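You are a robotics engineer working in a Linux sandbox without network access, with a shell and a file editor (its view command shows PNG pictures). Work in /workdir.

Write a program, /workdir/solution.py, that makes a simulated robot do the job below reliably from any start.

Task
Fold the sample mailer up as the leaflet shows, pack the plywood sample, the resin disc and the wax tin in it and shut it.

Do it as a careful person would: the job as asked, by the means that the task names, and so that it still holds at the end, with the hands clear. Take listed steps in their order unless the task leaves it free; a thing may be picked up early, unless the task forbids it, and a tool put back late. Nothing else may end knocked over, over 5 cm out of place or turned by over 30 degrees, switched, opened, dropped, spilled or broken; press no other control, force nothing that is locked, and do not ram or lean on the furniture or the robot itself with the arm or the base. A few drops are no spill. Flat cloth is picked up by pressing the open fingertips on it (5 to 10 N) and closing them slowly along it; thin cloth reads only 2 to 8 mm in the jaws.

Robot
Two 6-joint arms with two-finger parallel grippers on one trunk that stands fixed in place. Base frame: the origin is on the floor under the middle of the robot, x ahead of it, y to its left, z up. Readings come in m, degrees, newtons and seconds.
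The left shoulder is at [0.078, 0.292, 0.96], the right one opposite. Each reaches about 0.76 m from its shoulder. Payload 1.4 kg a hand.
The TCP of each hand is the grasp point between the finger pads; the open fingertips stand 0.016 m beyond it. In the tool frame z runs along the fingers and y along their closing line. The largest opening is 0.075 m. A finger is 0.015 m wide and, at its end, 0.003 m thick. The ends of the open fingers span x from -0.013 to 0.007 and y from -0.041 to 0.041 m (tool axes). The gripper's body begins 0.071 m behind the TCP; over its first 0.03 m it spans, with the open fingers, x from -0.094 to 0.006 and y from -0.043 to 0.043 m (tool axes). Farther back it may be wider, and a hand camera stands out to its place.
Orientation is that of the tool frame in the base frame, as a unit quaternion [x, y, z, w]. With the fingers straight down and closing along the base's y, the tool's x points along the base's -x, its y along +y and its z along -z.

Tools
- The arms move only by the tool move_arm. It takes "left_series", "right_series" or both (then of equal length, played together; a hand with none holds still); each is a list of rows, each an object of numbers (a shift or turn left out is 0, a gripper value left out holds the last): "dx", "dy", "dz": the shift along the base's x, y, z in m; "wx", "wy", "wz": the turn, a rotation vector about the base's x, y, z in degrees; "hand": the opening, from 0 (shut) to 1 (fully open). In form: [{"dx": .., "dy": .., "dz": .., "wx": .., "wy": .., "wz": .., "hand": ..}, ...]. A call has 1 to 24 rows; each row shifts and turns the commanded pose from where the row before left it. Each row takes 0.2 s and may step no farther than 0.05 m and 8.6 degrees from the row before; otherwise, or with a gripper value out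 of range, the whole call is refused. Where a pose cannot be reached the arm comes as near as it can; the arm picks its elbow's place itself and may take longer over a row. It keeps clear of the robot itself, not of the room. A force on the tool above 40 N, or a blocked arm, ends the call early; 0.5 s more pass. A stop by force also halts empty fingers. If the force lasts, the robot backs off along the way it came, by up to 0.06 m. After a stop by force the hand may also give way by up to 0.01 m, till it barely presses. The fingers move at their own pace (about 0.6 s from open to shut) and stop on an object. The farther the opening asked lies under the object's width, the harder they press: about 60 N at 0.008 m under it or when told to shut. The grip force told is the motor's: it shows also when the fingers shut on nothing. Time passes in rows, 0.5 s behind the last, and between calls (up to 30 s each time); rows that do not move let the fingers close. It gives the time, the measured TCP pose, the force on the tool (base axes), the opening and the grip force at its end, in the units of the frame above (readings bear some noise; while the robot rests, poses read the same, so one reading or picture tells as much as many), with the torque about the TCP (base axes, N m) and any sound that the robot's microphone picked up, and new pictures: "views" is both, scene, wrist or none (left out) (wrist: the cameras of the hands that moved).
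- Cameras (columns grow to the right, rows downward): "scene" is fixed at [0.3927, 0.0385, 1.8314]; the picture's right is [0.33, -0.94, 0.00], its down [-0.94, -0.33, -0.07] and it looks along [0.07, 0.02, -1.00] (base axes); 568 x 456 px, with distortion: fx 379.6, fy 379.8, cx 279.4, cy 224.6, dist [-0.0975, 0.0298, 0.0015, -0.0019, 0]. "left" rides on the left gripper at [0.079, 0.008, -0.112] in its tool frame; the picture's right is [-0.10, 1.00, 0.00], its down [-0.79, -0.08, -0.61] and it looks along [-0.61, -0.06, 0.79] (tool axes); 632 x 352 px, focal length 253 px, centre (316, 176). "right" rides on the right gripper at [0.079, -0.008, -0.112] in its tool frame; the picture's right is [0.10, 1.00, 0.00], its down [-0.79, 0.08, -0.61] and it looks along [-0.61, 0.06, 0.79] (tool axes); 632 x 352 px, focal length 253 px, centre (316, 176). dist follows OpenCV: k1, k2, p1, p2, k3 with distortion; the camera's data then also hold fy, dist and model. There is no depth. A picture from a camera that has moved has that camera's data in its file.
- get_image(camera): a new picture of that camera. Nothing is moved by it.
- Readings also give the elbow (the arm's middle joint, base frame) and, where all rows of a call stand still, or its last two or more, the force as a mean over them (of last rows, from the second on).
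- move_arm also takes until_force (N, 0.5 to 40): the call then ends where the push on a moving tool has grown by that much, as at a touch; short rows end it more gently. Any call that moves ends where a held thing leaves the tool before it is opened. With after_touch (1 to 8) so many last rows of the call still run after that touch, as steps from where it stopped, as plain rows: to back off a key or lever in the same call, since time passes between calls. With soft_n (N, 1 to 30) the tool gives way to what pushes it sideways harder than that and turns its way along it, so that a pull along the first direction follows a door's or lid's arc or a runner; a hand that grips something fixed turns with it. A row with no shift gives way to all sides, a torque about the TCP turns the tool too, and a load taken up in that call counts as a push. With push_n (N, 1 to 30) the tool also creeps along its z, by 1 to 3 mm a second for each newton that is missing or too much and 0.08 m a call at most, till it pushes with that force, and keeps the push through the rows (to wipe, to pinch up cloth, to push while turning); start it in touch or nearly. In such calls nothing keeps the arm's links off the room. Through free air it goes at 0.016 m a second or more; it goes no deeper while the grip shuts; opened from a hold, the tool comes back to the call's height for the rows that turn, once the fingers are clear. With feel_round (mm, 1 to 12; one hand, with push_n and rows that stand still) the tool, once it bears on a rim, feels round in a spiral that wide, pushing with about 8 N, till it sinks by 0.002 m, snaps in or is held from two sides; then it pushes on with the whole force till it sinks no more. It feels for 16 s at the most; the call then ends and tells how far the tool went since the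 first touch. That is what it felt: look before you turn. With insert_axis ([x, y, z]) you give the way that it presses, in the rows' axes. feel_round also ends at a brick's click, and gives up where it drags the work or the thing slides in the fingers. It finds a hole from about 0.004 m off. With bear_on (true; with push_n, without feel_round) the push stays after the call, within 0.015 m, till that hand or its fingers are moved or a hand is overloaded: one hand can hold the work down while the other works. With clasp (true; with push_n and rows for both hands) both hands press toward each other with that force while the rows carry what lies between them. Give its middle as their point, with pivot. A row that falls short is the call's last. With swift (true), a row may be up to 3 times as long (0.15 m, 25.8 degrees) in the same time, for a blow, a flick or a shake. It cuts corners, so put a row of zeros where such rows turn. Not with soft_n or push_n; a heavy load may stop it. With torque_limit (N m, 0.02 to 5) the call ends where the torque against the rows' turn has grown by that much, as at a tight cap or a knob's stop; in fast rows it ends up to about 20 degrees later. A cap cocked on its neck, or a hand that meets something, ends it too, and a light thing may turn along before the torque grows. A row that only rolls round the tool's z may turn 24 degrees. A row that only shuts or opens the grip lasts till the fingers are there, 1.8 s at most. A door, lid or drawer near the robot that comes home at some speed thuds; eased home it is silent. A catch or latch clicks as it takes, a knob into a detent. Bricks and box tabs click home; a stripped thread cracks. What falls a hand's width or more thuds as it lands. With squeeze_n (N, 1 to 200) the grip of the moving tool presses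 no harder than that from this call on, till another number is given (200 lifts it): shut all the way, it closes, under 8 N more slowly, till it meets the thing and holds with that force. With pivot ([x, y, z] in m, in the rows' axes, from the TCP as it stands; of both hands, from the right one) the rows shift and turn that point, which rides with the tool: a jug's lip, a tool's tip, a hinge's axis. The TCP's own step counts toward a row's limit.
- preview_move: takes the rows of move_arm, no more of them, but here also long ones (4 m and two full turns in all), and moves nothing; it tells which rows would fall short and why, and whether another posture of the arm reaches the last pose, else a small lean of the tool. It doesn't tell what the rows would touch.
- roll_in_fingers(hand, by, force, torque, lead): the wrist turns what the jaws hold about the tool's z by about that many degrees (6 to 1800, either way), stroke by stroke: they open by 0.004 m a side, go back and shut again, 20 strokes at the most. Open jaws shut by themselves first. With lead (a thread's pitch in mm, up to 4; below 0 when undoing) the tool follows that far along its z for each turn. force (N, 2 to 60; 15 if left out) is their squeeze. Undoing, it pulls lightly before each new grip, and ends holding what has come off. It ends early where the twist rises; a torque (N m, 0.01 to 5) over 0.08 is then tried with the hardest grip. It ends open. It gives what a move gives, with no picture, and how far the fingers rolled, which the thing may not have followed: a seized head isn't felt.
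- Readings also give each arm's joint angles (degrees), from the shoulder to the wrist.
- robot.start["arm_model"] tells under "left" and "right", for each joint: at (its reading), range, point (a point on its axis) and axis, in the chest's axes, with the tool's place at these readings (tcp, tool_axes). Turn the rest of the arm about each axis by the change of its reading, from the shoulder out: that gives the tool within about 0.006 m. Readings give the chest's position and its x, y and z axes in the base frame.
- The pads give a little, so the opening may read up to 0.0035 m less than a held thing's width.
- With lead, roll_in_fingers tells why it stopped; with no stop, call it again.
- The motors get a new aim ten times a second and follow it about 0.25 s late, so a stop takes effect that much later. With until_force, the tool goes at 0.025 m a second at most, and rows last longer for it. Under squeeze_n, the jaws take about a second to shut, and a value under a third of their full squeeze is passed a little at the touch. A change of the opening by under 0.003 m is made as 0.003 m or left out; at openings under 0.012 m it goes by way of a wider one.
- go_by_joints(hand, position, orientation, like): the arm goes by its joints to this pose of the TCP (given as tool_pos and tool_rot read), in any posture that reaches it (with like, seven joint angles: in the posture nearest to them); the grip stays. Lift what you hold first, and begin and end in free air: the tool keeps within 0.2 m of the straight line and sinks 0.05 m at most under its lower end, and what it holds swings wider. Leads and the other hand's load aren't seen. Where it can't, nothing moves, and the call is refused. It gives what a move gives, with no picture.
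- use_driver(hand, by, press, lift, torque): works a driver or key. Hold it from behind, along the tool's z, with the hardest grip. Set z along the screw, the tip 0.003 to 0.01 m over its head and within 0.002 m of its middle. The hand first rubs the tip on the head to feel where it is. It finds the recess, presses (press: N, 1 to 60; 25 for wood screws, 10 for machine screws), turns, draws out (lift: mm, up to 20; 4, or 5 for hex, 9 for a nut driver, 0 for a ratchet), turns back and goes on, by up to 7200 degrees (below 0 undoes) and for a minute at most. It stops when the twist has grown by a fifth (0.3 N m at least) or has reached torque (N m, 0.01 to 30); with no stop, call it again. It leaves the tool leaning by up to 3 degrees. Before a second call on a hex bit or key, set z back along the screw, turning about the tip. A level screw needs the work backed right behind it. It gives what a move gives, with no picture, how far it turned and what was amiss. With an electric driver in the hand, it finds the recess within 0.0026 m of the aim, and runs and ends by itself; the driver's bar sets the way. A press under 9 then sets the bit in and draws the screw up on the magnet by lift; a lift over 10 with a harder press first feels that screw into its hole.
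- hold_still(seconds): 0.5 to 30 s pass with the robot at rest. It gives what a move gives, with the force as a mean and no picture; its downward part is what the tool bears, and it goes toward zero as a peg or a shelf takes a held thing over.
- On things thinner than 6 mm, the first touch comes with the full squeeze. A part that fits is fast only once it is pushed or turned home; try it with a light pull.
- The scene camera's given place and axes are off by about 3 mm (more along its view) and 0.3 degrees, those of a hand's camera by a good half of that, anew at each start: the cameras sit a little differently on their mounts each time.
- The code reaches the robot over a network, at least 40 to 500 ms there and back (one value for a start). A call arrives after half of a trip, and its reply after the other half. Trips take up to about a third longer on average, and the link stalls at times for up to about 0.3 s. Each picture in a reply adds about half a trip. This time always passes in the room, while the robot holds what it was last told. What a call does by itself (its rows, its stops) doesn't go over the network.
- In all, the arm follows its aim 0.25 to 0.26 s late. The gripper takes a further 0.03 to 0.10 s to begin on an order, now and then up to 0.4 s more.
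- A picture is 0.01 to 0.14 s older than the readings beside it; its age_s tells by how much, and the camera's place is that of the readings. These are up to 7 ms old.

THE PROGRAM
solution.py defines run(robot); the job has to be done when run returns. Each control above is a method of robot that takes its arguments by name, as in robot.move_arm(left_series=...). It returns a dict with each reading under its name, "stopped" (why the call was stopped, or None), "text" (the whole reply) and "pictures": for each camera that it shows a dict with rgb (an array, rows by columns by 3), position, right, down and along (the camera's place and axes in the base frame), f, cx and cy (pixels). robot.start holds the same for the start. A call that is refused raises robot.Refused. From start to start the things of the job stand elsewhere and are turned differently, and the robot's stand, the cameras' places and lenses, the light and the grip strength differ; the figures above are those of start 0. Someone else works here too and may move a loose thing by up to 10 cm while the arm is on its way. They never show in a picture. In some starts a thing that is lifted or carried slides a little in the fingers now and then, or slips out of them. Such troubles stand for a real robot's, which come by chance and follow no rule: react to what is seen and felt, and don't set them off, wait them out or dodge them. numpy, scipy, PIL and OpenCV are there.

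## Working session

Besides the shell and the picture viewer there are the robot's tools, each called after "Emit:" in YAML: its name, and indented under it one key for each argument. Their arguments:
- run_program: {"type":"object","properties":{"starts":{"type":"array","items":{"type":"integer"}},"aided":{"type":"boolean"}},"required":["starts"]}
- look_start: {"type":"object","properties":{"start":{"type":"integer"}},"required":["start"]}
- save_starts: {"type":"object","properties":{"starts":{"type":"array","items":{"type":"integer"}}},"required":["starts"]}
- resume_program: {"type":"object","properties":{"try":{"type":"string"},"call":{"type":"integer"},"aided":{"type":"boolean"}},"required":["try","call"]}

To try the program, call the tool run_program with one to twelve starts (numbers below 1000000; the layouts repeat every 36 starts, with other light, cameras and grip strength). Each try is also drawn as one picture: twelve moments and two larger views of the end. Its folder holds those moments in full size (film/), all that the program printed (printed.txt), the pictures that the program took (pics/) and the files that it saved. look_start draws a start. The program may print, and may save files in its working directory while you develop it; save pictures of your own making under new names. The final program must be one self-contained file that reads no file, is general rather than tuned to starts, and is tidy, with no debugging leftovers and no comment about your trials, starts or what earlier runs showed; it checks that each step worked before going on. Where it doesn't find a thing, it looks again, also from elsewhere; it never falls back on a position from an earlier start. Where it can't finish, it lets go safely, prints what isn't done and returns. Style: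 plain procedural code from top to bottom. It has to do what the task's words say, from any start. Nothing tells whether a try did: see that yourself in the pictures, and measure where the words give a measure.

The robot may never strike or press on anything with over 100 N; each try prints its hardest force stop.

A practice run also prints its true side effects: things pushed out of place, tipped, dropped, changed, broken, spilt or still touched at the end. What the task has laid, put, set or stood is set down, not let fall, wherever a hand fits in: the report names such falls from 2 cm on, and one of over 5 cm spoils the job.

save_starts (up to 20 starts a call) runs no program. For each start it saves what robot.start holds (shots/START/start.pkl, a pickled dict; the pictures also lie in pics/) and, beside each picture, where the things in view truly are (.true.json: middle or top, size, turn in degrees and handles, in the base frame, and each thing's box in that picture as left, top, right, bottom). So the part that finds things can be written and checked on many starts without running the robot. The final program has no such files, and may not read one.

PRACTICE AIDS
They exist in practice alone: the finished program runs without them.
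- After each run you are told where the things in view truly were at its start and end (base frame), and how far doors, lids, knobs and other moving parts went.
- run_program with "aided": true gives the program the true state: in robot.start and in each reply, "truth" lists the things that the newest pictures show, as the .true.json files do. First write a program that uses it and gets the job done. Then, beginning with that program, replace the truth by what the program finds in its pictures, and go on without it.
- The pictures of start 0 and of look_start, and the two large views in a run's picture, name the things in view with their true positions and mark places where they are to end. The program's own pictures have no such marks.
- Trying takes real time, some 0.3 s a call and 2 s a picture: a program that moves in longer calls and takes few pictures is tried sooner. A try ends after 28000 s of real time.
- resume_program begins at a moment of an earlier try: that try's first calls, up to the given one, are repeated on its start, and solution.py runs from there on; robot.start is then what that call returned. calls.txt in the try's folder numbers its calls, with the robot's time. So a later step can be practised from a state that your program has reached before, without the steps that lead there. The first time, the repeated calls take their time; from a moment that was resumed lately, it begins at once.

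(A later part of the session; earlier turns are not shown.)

View /workdir/v/a.png

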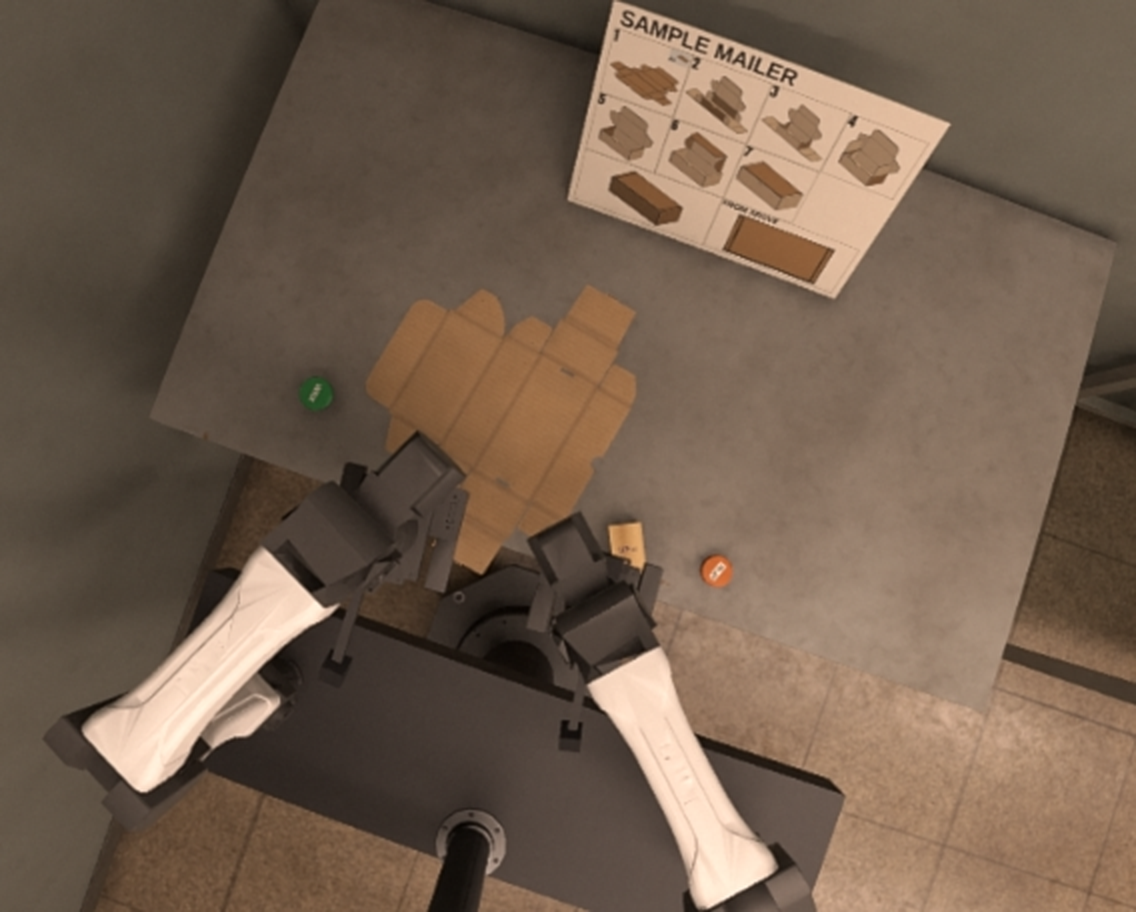

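View /workdir/v/b.png

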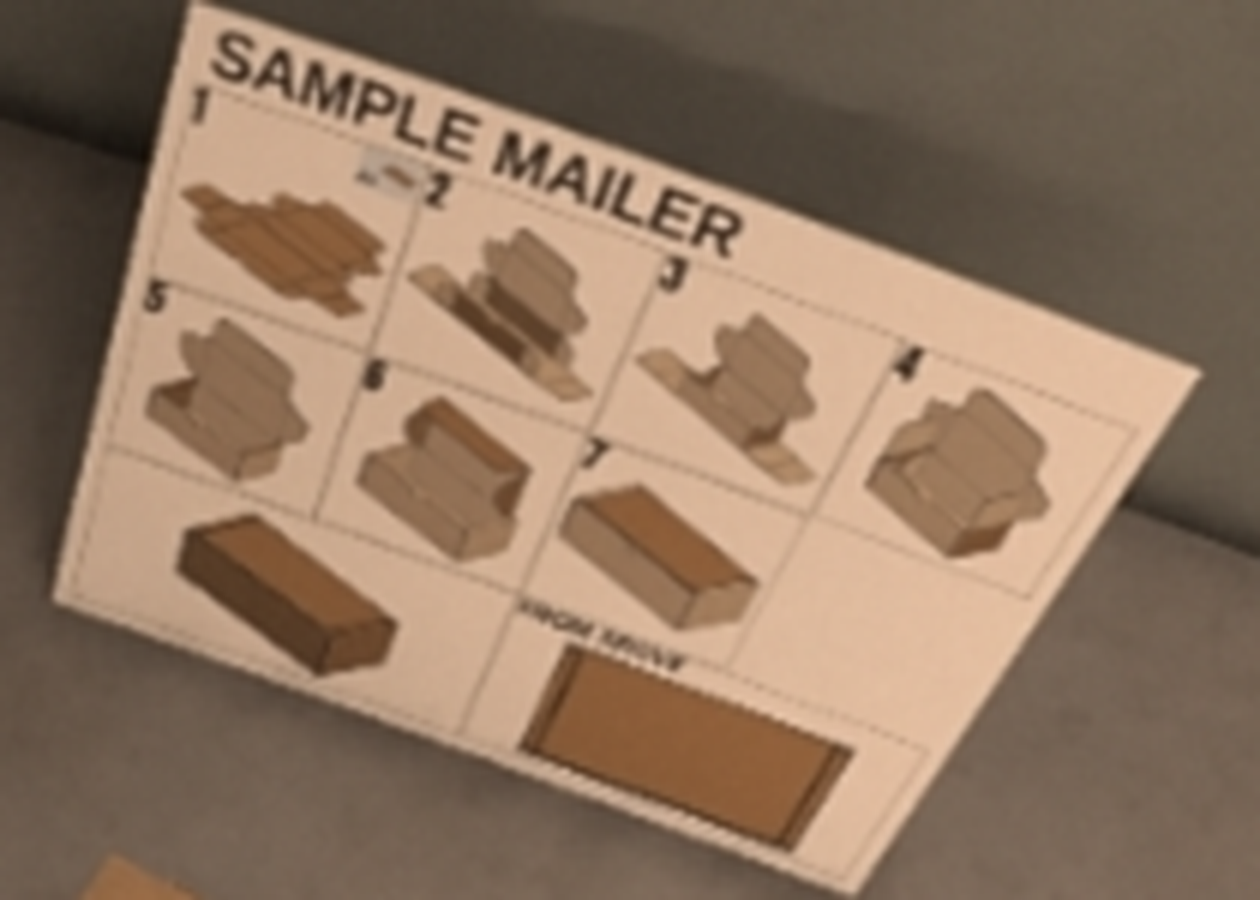

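View /workdir/v/m0.png

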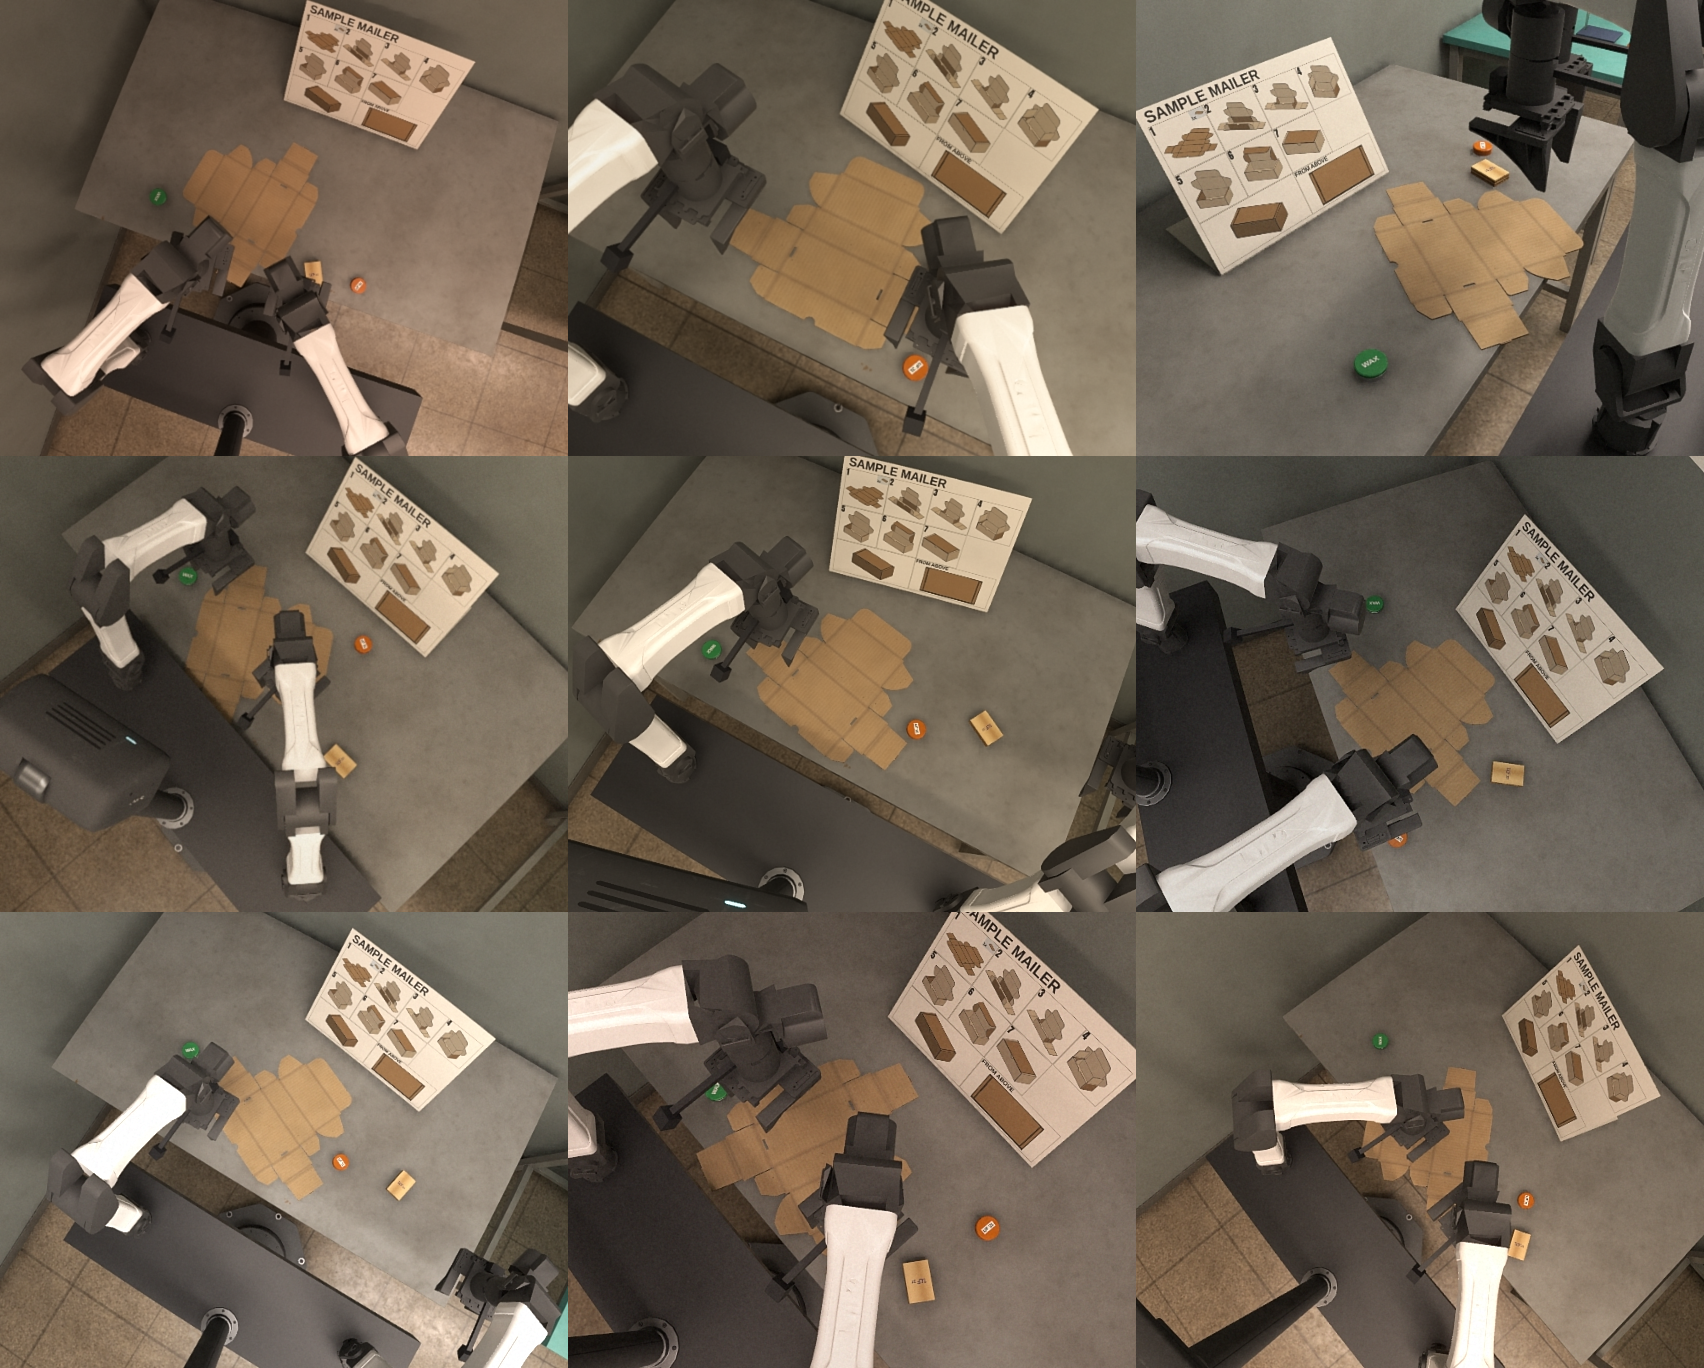

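View /workdir/v/m1.png

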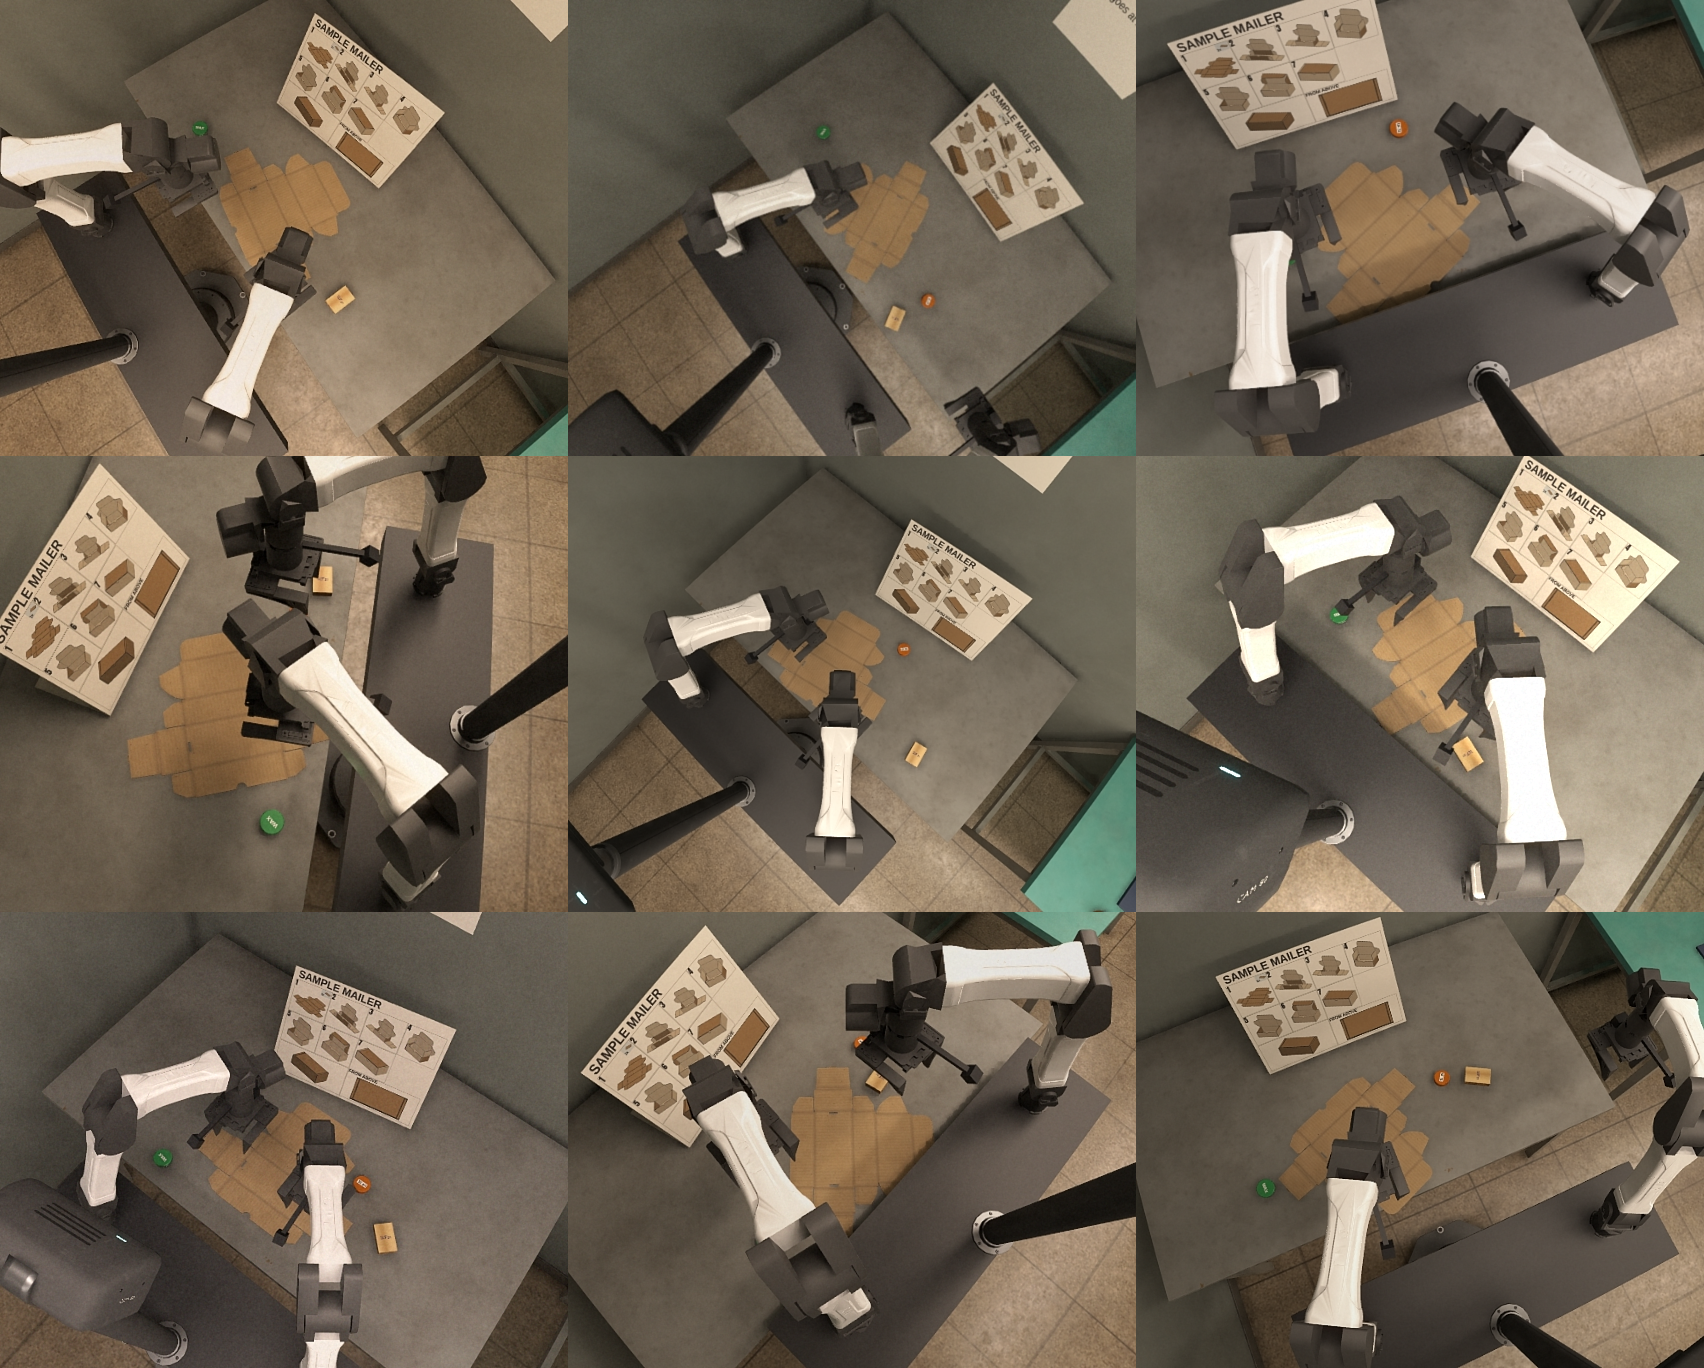

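View /workdir/v/m2.png

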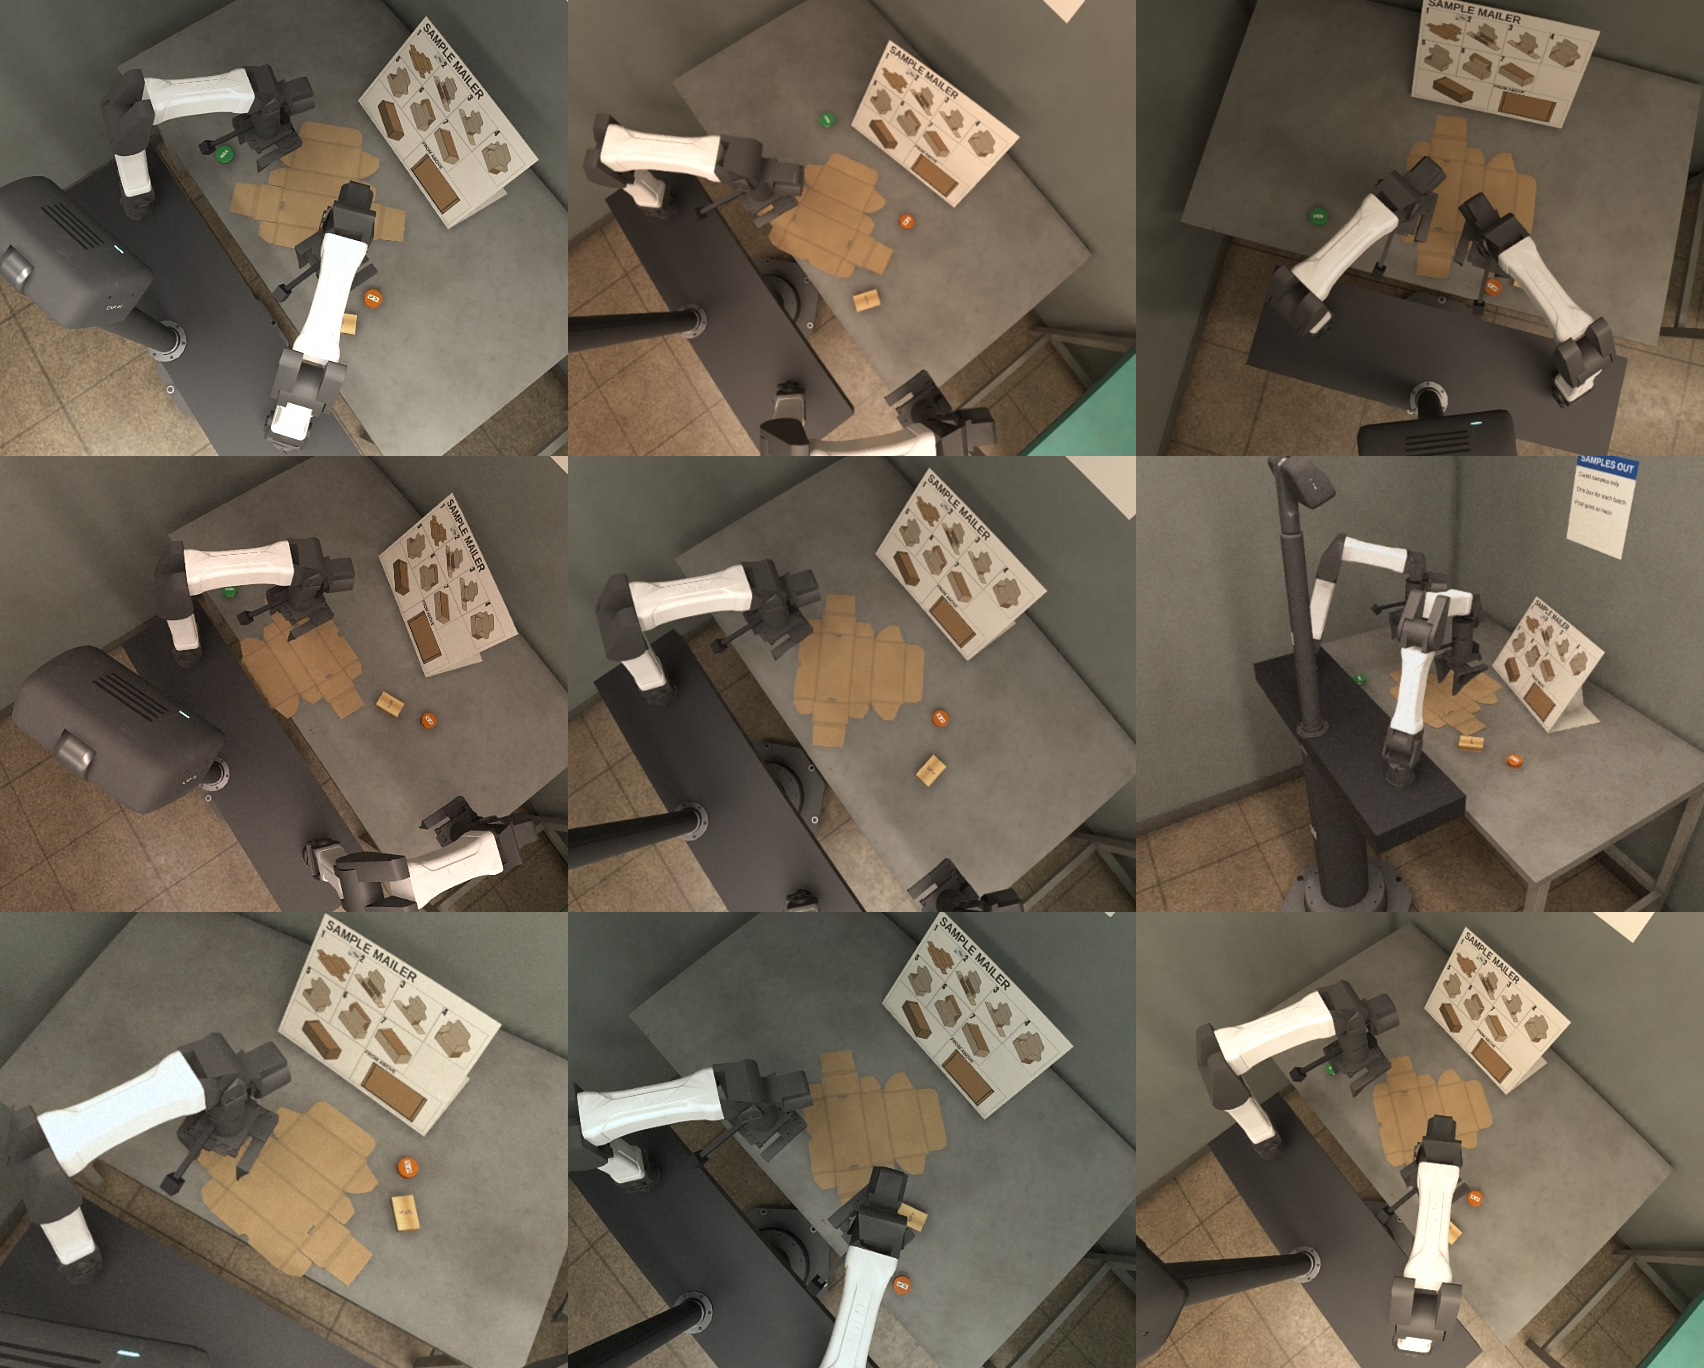

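View /workdir/v/m3.png

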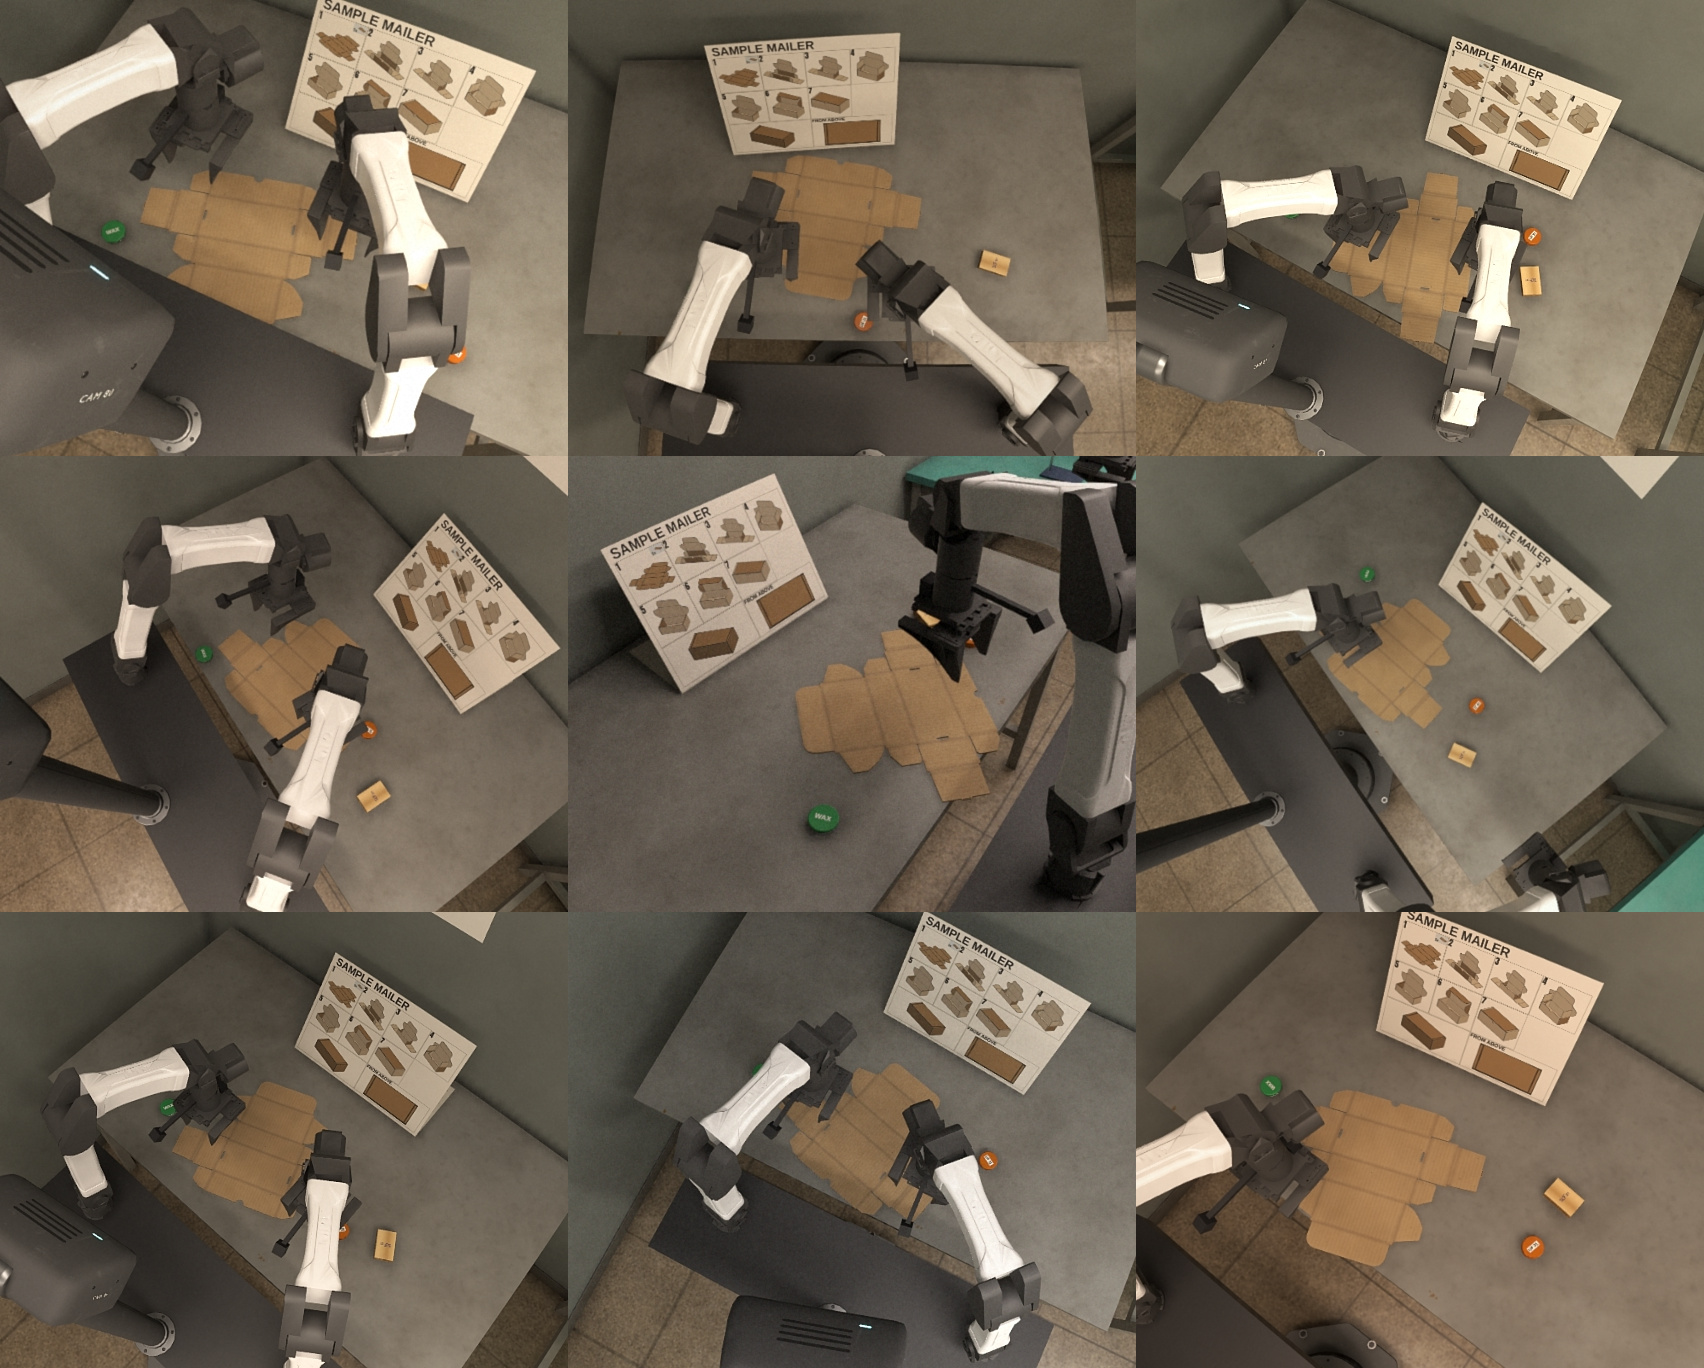

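```bash
cd /workdir; cat > util.py <<'E'
import json,pickle,numpy as np,cv2
from PIL import Image
def truth(s):
    T={}
    for c in ['scene','left','right']:
        for t in json.load(open(f'shots/{s}/pics/000_{c}.true.json'))['things']: T[t['name']]=t
    return T
def start(s): return pickle.load(open(f'shots/{s}/start.pkl','rb'))
def project(cam,P):
    P=np.asarray(P,float); d=P-np.array(cam['position'])
    z=d@np.array(cam['along']); x=d@np.array(cam['right'])/z; y=d@np.array(cam['down'])/z
    if cam.get('dist') is not None:
        k1,k2,p1,p2,k3=cam['dist']; r2=x*x+y*y; g=1+k1*r2+k2*r2**2+k3*r2**3
        x,y=x*g+2*p1*x*y+p2*(r2+2*x*x),y*g+p1*(r2+2*y*y)+2*p2*x*y
    return np.stack([cam['f']*x+cam['cx'],cam.get('fy',cam['f'])*y+cam['cy']],-1)
def rect(cam,c,yaw,xr,yr,res,z=0.743):
    xs=np.arange(xr[0],xr[1],res); ys=np.arange(yr[1],yr[0],-res)
    X,Y=np.meshgrid(xs,ys); a=np.radians(yaw)
    P=np.stack([c[0]+X*np.cos(a)-Y*np.sin(a),c[1]+X*np.sin(a)+Y*np.cos(a),np.full_like(X,z)],-1)
    uv=project(cam,P).astype(np.float32)
    return cv2.remap(cam['rgb'],uv[...,0],uv[...,1],cv2.INTER_CUBIC)
E
python3 - <<'E'
from util import *
import collections
acc=collections.defaultdict(list)
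for s in range(36):
    T=truth(s); m=T['sample mailer']; c=np.array(m['centre']); a=np.radians(m['yaw'])
    R=np.array([[np.cos(a),-np.sin(a),0],[np.sin(a),np.cos(a),0],[0,0,1]])
    for n,t in T.items():
        if 'pivot' in t:
            v=list(R.T@(np.array(t['centre'])-c))[:2]+list(R.T@(np.array(t['pivot'])-c))[:2]+list(R.T@np.array(t['axis']))[:2]
            v+= list(R.T@(np.array(t['handles'][0])-c))[:2] if 'handles' in t else [0,0]
            acc[n].append(v+t['shut_open']+[t['now']])
        if n=='sample mailer inside': acc[n].append(list(R.T@(np.array(t['top'])-c)))
np.set_printoptions(precision=4,suppress=True,linewidth=200)
for n,v in sorted(acc.items()): print(f'{n:36s}',len(v),np.mean(v,0), np.std(v,0).max().round(4))
for s in range(36):
    S=start(s); c=S['pictures']['scene']
    print(s,np.round(c['position'],2),np.round(c['along'],2),c['f'],c['rgb'].shape,S['pictures']['left']['f'],S['pictures']['left']['rgb'].shape,S['pictures']['left'].get('dist'),S['left_tool_pos'],S['right_tool_pos'],S['chest position'])
E
```

```text
sample mailer back wall              33 [ 0.0001  0.0758 -0.      0.0466  1.      0.0001  0.      0.     90.      0.      0.    ] 0.0059
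sample mailer front wall             27 [-0.0002 -0.0752 -0.     -0.0464 -1.0003  0.0009  0.      0.     90.      0.      0.    ] 0.0054
sample mailer inside                 36 [0.    0.004 0.002] 0.0004
sample mailer left back ear          27 [-0.1148  0.0741 -0.0948  0.0764  0.0006  1.     -0.1292  0.0704 90.      0.      0.    ] 0.0059
sample mailer left front ear         27 [-0.1151 -0.0738 -0.0951 -0.0761  0.0006  1.0004 -0.1295 -0.0701 90.      0.      0.    ] 0.0056
sample mailer left inner wall        25 [-0.1914  0.0002 -0.1632  0.0001  0.0004  1.0002 -0.2122  0.0003 90.      0.      0.    ] 0.0059
sample mailer left lid wing          24 [-0.1077  0.1492 -0.0869  0.148  -0.0006  0.9995 -0.1279  0.158  90.      0.      0.    ] 0.006
sample mailer left outer wall        29 [-0.1276  0.0002 -0.0982  0.0002 -0.      1.0002  0.      0.     90.      0.      0.    ] 0.0059
sample mailer left wall top          28 [-0.1599  0.0002 -0.1562  0.0002  0.0002  1.0002  0.      0.     90.      0.      0.    ] 0.0059
sample mailer lid                    22 [ 0.0001  0.1495 -0.      0.1045  0.9996  0.0009  0.      0.     90.      0.      0.    ] 0.0056
sample mailer right back ear         23 [ 0.1149  0.0741  0.0948  0.0762  0.0008 -1.0001  0.1294  0.0703 90.      0.      0.    ] 0.0059
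sample mailer right front ear        28 [ 0.1148 -0.0741  0.0947 -0.0764 -0.0008 -1.      0.1292 -0.0703 90.      0.      0.    ] 0.0061
sample mailer right inner wall       20 [ 0.1912 -0.0002  0.163  -0.0001 -0.0005 -1.0002  0.2121 -0.0002 90.      0.      0.    ] 0.0062
sample mailer right lid wing         16 [ 0.1079  0.1491  0.0871  0.1478  0.0014 -1.0003  0.128   0.158  90.      0.      0.    ] 0.0051
sample mailer right outer wall       28 [ 0.1275 -0.      0.0982  0.0001 -0.0006 -1.0002  0.      0.     90.      0.      0.    ] 0.0062
sample mailer right wall top         24 [ 0.1598 -0.0001  0.1563 -0.0001 -0.0005 -1.0003  0.      0.     90.      0.      0.    ] 0.0061
sample mailer tuck flap              15 [-0.0003  0.2199 -0.0002  0.1943  0.9997  0.0019 -0.0001  0.2373 90.      0.      0.    ] 0.0053
0 [0.39 0.04 1.83] [ 0.07  0.02 -1.  ] 379.6 (456, 568, 3) 253.0 (352, 632, 3) None [0.2803, 0.1795, 1.0261] [0.2716, -0.0364, 0.9527] [-0.0001, -0.0002, 0.9599]
1 [ 0.19 -0.05  1.66] [ 0.33  0.16 -0.93] 505.3 (456, 568, 3) 253.0 (352, 632, 3) None [0.3172, 0.2368, 1.0265] [0.3158, -0.1101, 0.9518] [-0.0, 0.0, 0.9599]
2 [0.08 0.69 1.4 ] [ 0.42 -0.65 -0.63] 548.4 (456, 568, 3) 253.0 (352, 632, 3) None [0.2532, 0.1011, 1.0209] [0.3113, -0.1203, 0.982] [0.0001, -0.0001, 0.96]
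3 [ 0.09 -0.19  2.09] [ 0.17  0.19 -0.97] 557.0 (456, 568, 3) 253.0 (352, 632, 3) None [0.3285, 0.3266, 0.9526] [0.272, 0.0104, 0.9534] [-0.0001, 0.0, 0.9599]
4 [ 0.11 -0.06  1.82] [ 0.28  0.15 -0.95] 474.1 (456, 568, 3) 253.0 (352, 632, 3) None [0.3239, 0.2232, 1.0009] [0.3697, -0.4592, 0.9484] [-0.0001, -0.0, 0.9598]
5 [ 0.4  -0.29  1.68] [ 0.14  0.33 -0.93] 417.5 (456, 568, 3) 253.0 (352, 632, 3) None [0.3212, 0.0967, 0.9529] [0.3296, -0.2169, 0.9526] [-0.0, 0.0001, 0.96]
6 [0.28 0.03 1.86] [ 0.13  0.08 -0.99] 407.7 (456, 568, 3) 253.0 (352, 632, 3) None [0.3213, 0.2726, 0.9526] [0.2933, -0.4089, 0.9513] [0.0001, 0.0, 0.96]
7 [ 0.22 -0.16  1.75] [ 0.2   0.22 -0.95] 548.6 (456, 568, 3) 253.0 (352, 632, 3) None [0.2994, 0.1454, 1.0237] [0.2625, -0.0778, 0.9846] [-0.0, -0.0002, 0.9601]
8 [ 0.23 -0.02  1.8 ] [ 0.14  0.16 -0.98] 385.0 (456, 568, 3) 253.0 (352, 632, 3) None [0.3079, 0.1278, 0.9529] [0.2563, -0.0931, 1.0063] [0.0001, 0.0001, 0.9602]
9 [ 0.35 -0.13  1.78] [ 0.12  0.17 -0.98] 363.6 (456, 568, 3) 253.0 (352, 632, 3) None [0.2752, 0.1904, 1.0207] [0.32, -0.0991, 0.9529] [0.0003, -0.0, 0.96]
10 [0.29 0.05 1.86] [ 0.08  0.1  -0.99] 332.9 (456, 568, 3) 253.0 (352, 632, 3) None [0.3223, 0.2285, 0.9527] [0.2854, -0.4312, 0.9515] [-0.0, 0.0001, 0.96]
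11 [0.22 0.07 1.8 ] [ 0.1  -0.04 -0.99] 440.8 (456, 568, 3) 253.0 (352, 632, 3) None [0.3195, 0.2327, 0.9963] [0.3165, -0.1084, 0.9527] [0.0001, 0.0002, 0.9601]
12 [0.27 0.29 1.74] [ 0.06 -0.34 -0.94] 488.7 (456, 568, 3) 253.0 (352, 632, 3) None [0.2629, 0.0744, 1.0131] [0.3003, -0.1463, 1.0039] [0.0001, -0.0001, 0.96]
13 [ 0.29 -0.11  1.81] [ 0.12  0.12 -0.99] 314.9 (456, 568, 3) 253.0 (352, 632, 3) None [0.3563, 0.1687, 0.9519] [0.2638, -0.0721, 0.98] [0.0, -0.0001, 0.9601]
14 [ 0.09 -0.11  1.74] [ 0.22  0.19 -0.96] 416.2 (456, 568, 3) 253.0 (352, 632, 3) None [0.3406, 0.2002, 0.9528] [0.261, -0.0795, 1.017] [-0.0, 0.0, 0.96]
15 [ 0.02 -0.25  2.06] [ 0.34  0.26 -0.9 ] 557.0 (456, 568, 3) 253.0 (352, 632, 3) None [0.3605, 0.1599, 0.9519] [0.325, -0.0735, 0.9522] [0.0, -0.0, 0.9599]
16 [0.12 0.26 1.69] [ 0.22 -0.23 -0.95] 407.9 (456, 568, 3) 253.0 (352, 632, 3) None [0.333, 0.2135, 0.9789] [0.2622, -0.0796, 1.0138] [-0.0001, 0.0001, 0.96]
17 [0.18 0.12 1.82] [ 0.24 -0.1  -0.97] 415.8 (456, 568, 3) 253.0 (352, 632, 3) None [0.2944, 0.1583, 1.0105] [0.3617, -0.4736, 0.9513] [-0.0001, -0.0001, 0.9598]
18 [ 0.09 -0.24  2.07] [ 0.17  0.25 -0.95] 557.0 (456, 568, 3) 253.0 (352, 632, 3) None [0.3257, 0.2238, 0.9525] [0.2632, -0.0785, 1.0196] [-0.0001, 0.0, 0.9602]
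19 [ 0.31 -0.2   1.8 ] [ 0.12  0.17 -0.98] 356.6 (456, 568, 3) 253.0 (352, 632, 3) None [0.2571, 0.0916, 1.0123] [0.2602, -0.4626, 0.9828] [-0.0001, -0.0, 0.9601]
20 [0.14 0.08 2.14] [ 0.16  0.04 -0.99] 540.1 (456, 568, 3) 253.0 (352, 632, 3) None [0.2902, 0.1649, 1.0089] [0.2708, -0.0341, 0.9529] [-0.0002, -0.0, 0.9599]
21 [ 0.08 -0.11  1.9 ] [ 0.14  0.2  -0.97] 408.5 (456, 568, 3) 253.0 (352, 632, 3) None [0.2824, 0.1777, 1.0167] [0.2963, -0.4098, 0.9514] [0.0, -0.0001, 0.96]
22 [ 0.3  -0.14  1.85] [ 0.14  0.19 -0.97] 414.3 (456, 568, 3) 253.0 (352, 632, 3) None [0.3322, 0.2151, 0.9527] [0.2819, -0.4363, 0.9522] [-0.0001, 0.0002, 0.96]
23 [-0.45 -1.19  1.79] [ 0.44  0.72 -0.53] 557.0 (456, 568, 3) 253.0 (352, 632, 3) None [0.3101, 0.124, 0.9781] [0.3123, -0.1184, 0.953] [-0.0002, 0.0001, 0.9599]
24 [ 0.07 -0.09  1.85] [ 0.35  0.2  -0.92] 557.0 (456, 568, 3) 253.0 (352, 632, 3) None [0.3005, 0.1471, 1.0181] [0.3538, -0.4848, 0.9504] [-0.0001, -0.0001, 0.9601]
25 [ 0.32 -0.09  1.83] [ 0.14  0.15 -0.98] 435.0 (456, 568, 3) 253.0 (352, 632, 3) None [0.297, 0.1518, 0.9926] [0.311, -0.1215, 0.983] [-0.0, 0.0001, 0.9601]
26 [ 0.2  -0.14  1.76] [ 0.19  0.23 -0.96] 350.0 (456, 568, 3) 253.0 (352, 632, 3) None [0.3087, 0.2477, 1.0194] [0.2687, -0.0528, 0.9528] [-0.0002, 0.0001, 0.9601]
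27 [-0.02 -0.17  1.78] [ 0.36  0.16 -0.92] 557.0 (456, 568, 3) 253.0 (352, 632, 3) None [0.3082, 0.1282, 1.0116] [0.3112, -0.1225, 0.9529] [0.0, 0.0, 0.96]
28 [0.26 0.05 1.83] [ 0.21  0.   -0.98] 446.3 (456, 568, 3) 253.0 (352, 632, 3) None [0.3385, 0.2023, 0.982] [0.2688, -0.0522, 0.9529] [-0.0, 0.0002, 0.96]
29 [ 0.02 -0.24  2.07] [ 0.31  0.17 -0.94] 557.0 (456, 568, 3) 253.0 (352, 632, 3) None [0.2691, 0.0511, 0.9528] [0.3365, -0.2069, 0.9527] [0.0003, -0.0001, 0.96]
30 [ 0.16 -0.21  1.8 ] [ 0.19  0.29 -0.94] 416.7 (456, 568, 3) 253.0 (352, 632, 3) None [0.3811, 0.204, 0.9529] [0.3243, -0.0761, 0.9531] [0.0002, 0.0001, 0.9599]
31 [0.11 0.7  1.47] [ 0.43 -0.58 -0.7 ] 532.6 (456, 568, 3) 253.0 (352, 632, 3) None [0.3106, 0.1223, 0.9529] [0.2707, -0.446, 1.0092] [-0.0002, 0.0001, 0.9601]
32 [ 0.34 -0.11  1.85] [ 0.12  0.16 -0.98] 376.9 (456, 568, 3) 253.0 (352, 632, 3) None [0.3363, 0.2053, 0.952] [0.3703, -0.4583, 0.9502] [0.0002, -0.0, 0.96]
33 [ 0.06 -0.26  2.07] [ 0.31  0.27 -0.91] 557.0 (456, 568, 3) 253.0 (352, 632, 3) None [0.3272, 0.221, 0.9529] [0.3168, -0.1051, 0.9763] [0.0, -0.0001, 0.96]
34 [0.08 0.02 2.08] [ 0.2   0.1  -0.97] 557.0 (456, 568, 3) 253.0 (352, 632, 3) None [0.3162, 0.2368, 1.0054] [0.2717, -0.0358, 0.9873] [-0.0001, 0.0, 0.9599]
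35 [ 0.29 -0.12  1.85] [ 0.28  0.21 -0.94] 557.0 (456, 568, 3) 253.0 (352, 632, 3) None [0.3322, 0.2119, 0.9526] [0.2875, -0.4265, 0.9531] [-0.0, 0.0001, 0.9597]
```

```bash
cd /workdir; python3 - <<'E'
from util import *
ims=[];ws=[]
res=0.0004
for s in range(36):
    T=truth(s); m=T['sample mailer']; S=start(s)
    # accurate yaw from pivots
    im=rect(S['pictures']['scene'],m['centre'],m['yaw'],(-0.26,0.26),(-0.14,0.28),res).astype(np.float32)
    ims.append(im)
def feat(im):
    b=cv2.GaussianBlur(im,(0,0),2); return np.clip((b[...,0]-b[...,2])/(b.sum(-1)+1),0,0.3).astype(np.float32)
ref=np.median(np.array([feat(i) for i in ims]),0)
out=[]
for s,im in enumerate(ims):
    f=cv2.resize(feat(im),None,fx=.25,fy=.25,interpolation=cv2.INTER_AREA); r=cv2.resize(ref,None,fx=.25,fy=.25,interpolation=cv2.INTER_AREA)
    W=np.eye(2,3,dtype=np.float32)
    mask=(cv2.resize(cv2.GaussianBlur(im.mean(-1),(0,0),3),None,fx=.25,fy=.25,interpolation=cv2.INTER_AREA)>75).astype(np.uint8)
    try:
        cc,W=cv2.findTransformECC(r,f,W,cv2.MOTION_EUCLIDEAN,(3,50,1e-5),mask,1)
    except Exception as e: continue
    W[:,2]*=4
    print(s,round(cc,2),(W[:,2]*res*1000).round(1),end=';')
    if cc>0.85 and S['pictures']['scene']['f']>300:
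        o=cv2.warpAffine(im,W,im.shape[1::-1],flags=cv2.WARP_INVERSE_MAP|cv2.INTER_LINEAR)
        out.append(o/np.median(o[480:800,500:800].reshape(-1,3),0)*np.array([170,120,70]))
M=np.median(np.array(out),0); print(len(out))
M=np.clip((M-np.array([60,50,30]))*1.7,0,255).astype(np.uint8).copy()
np.save('v/blank.npy',M)
for x in np.arange(-0.24,0.25,0.02):
    u=int(round((x+0.26)/res)); cv2.line(M,(u,0),(u,15),(255,255,255),1); cv2.putText(M,f'{x*1000:.0f}',(u-15,30),0,0.4,(255,255,255))
for y in np.arange(-0.12,0.27,0.02):
    u=int(round((0.28-y)/res)); cv2.line(M,(0,u),(15,u),(255,255,255),1); cv2.putText(M,f'{y*1000:.0f}',(18,u+4),0,0.4,(255,255,255))
Image.fromarray(M).save('v/a.png')
E
```

```text
0 0.98 [ 1.2 -2.8];1 0.89 [ 9.5 -9.8];2 0.89 [ 11.  -12.2];3 0.84 [ 3.9 -1.5];4 0.94 [-4.9 -8.8];5 0.92 [4.7 3.2];6 0.89 [-0.8 -4.5];7 0.79 [ 3.5 -2.5];8 0.81 [-5.1  3.1];9 0.93 [ 4.2 -2.8];10 0.98 [-0.3 -0.5];11 0.9 [14.9 -7.8];12 0.89 [ 0.5 -7.1];13 0.91 [ 5.  -4.5];14 0.82 [-2.3  2. ];15 0.74 [4.4 0.4];16 0.91 [-2.4  3.6];17 0.83 [ 3.6 -7.2];18 0.77 [-0.1 -9.3];19 0.89 [-2.8  3.2];20 0.92 [0.9 4.6];21 0.94 [1.5 2.6];22 0.97 [2.1 5.6];23 0.44 [ 0.2 16. ];24 0.79 [-0.   2.7];25 0.96 [ 0.6 -2.8];26 0.86 [-1.2  3. ];27 0.98 [0.1 5.3];28 0.97 [2.5 8.2];29 0.92 [11.1  1.3];30 0.81 [-0.4  2.6];31 0.96 [-2.5  2.3];32 0.96 [ 3.7 -6.6];33 0.91 [-1.1 -2.9];34 0.96 [ 0.  -1.1];35 0.94 [-3.9 -5.6];26
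```

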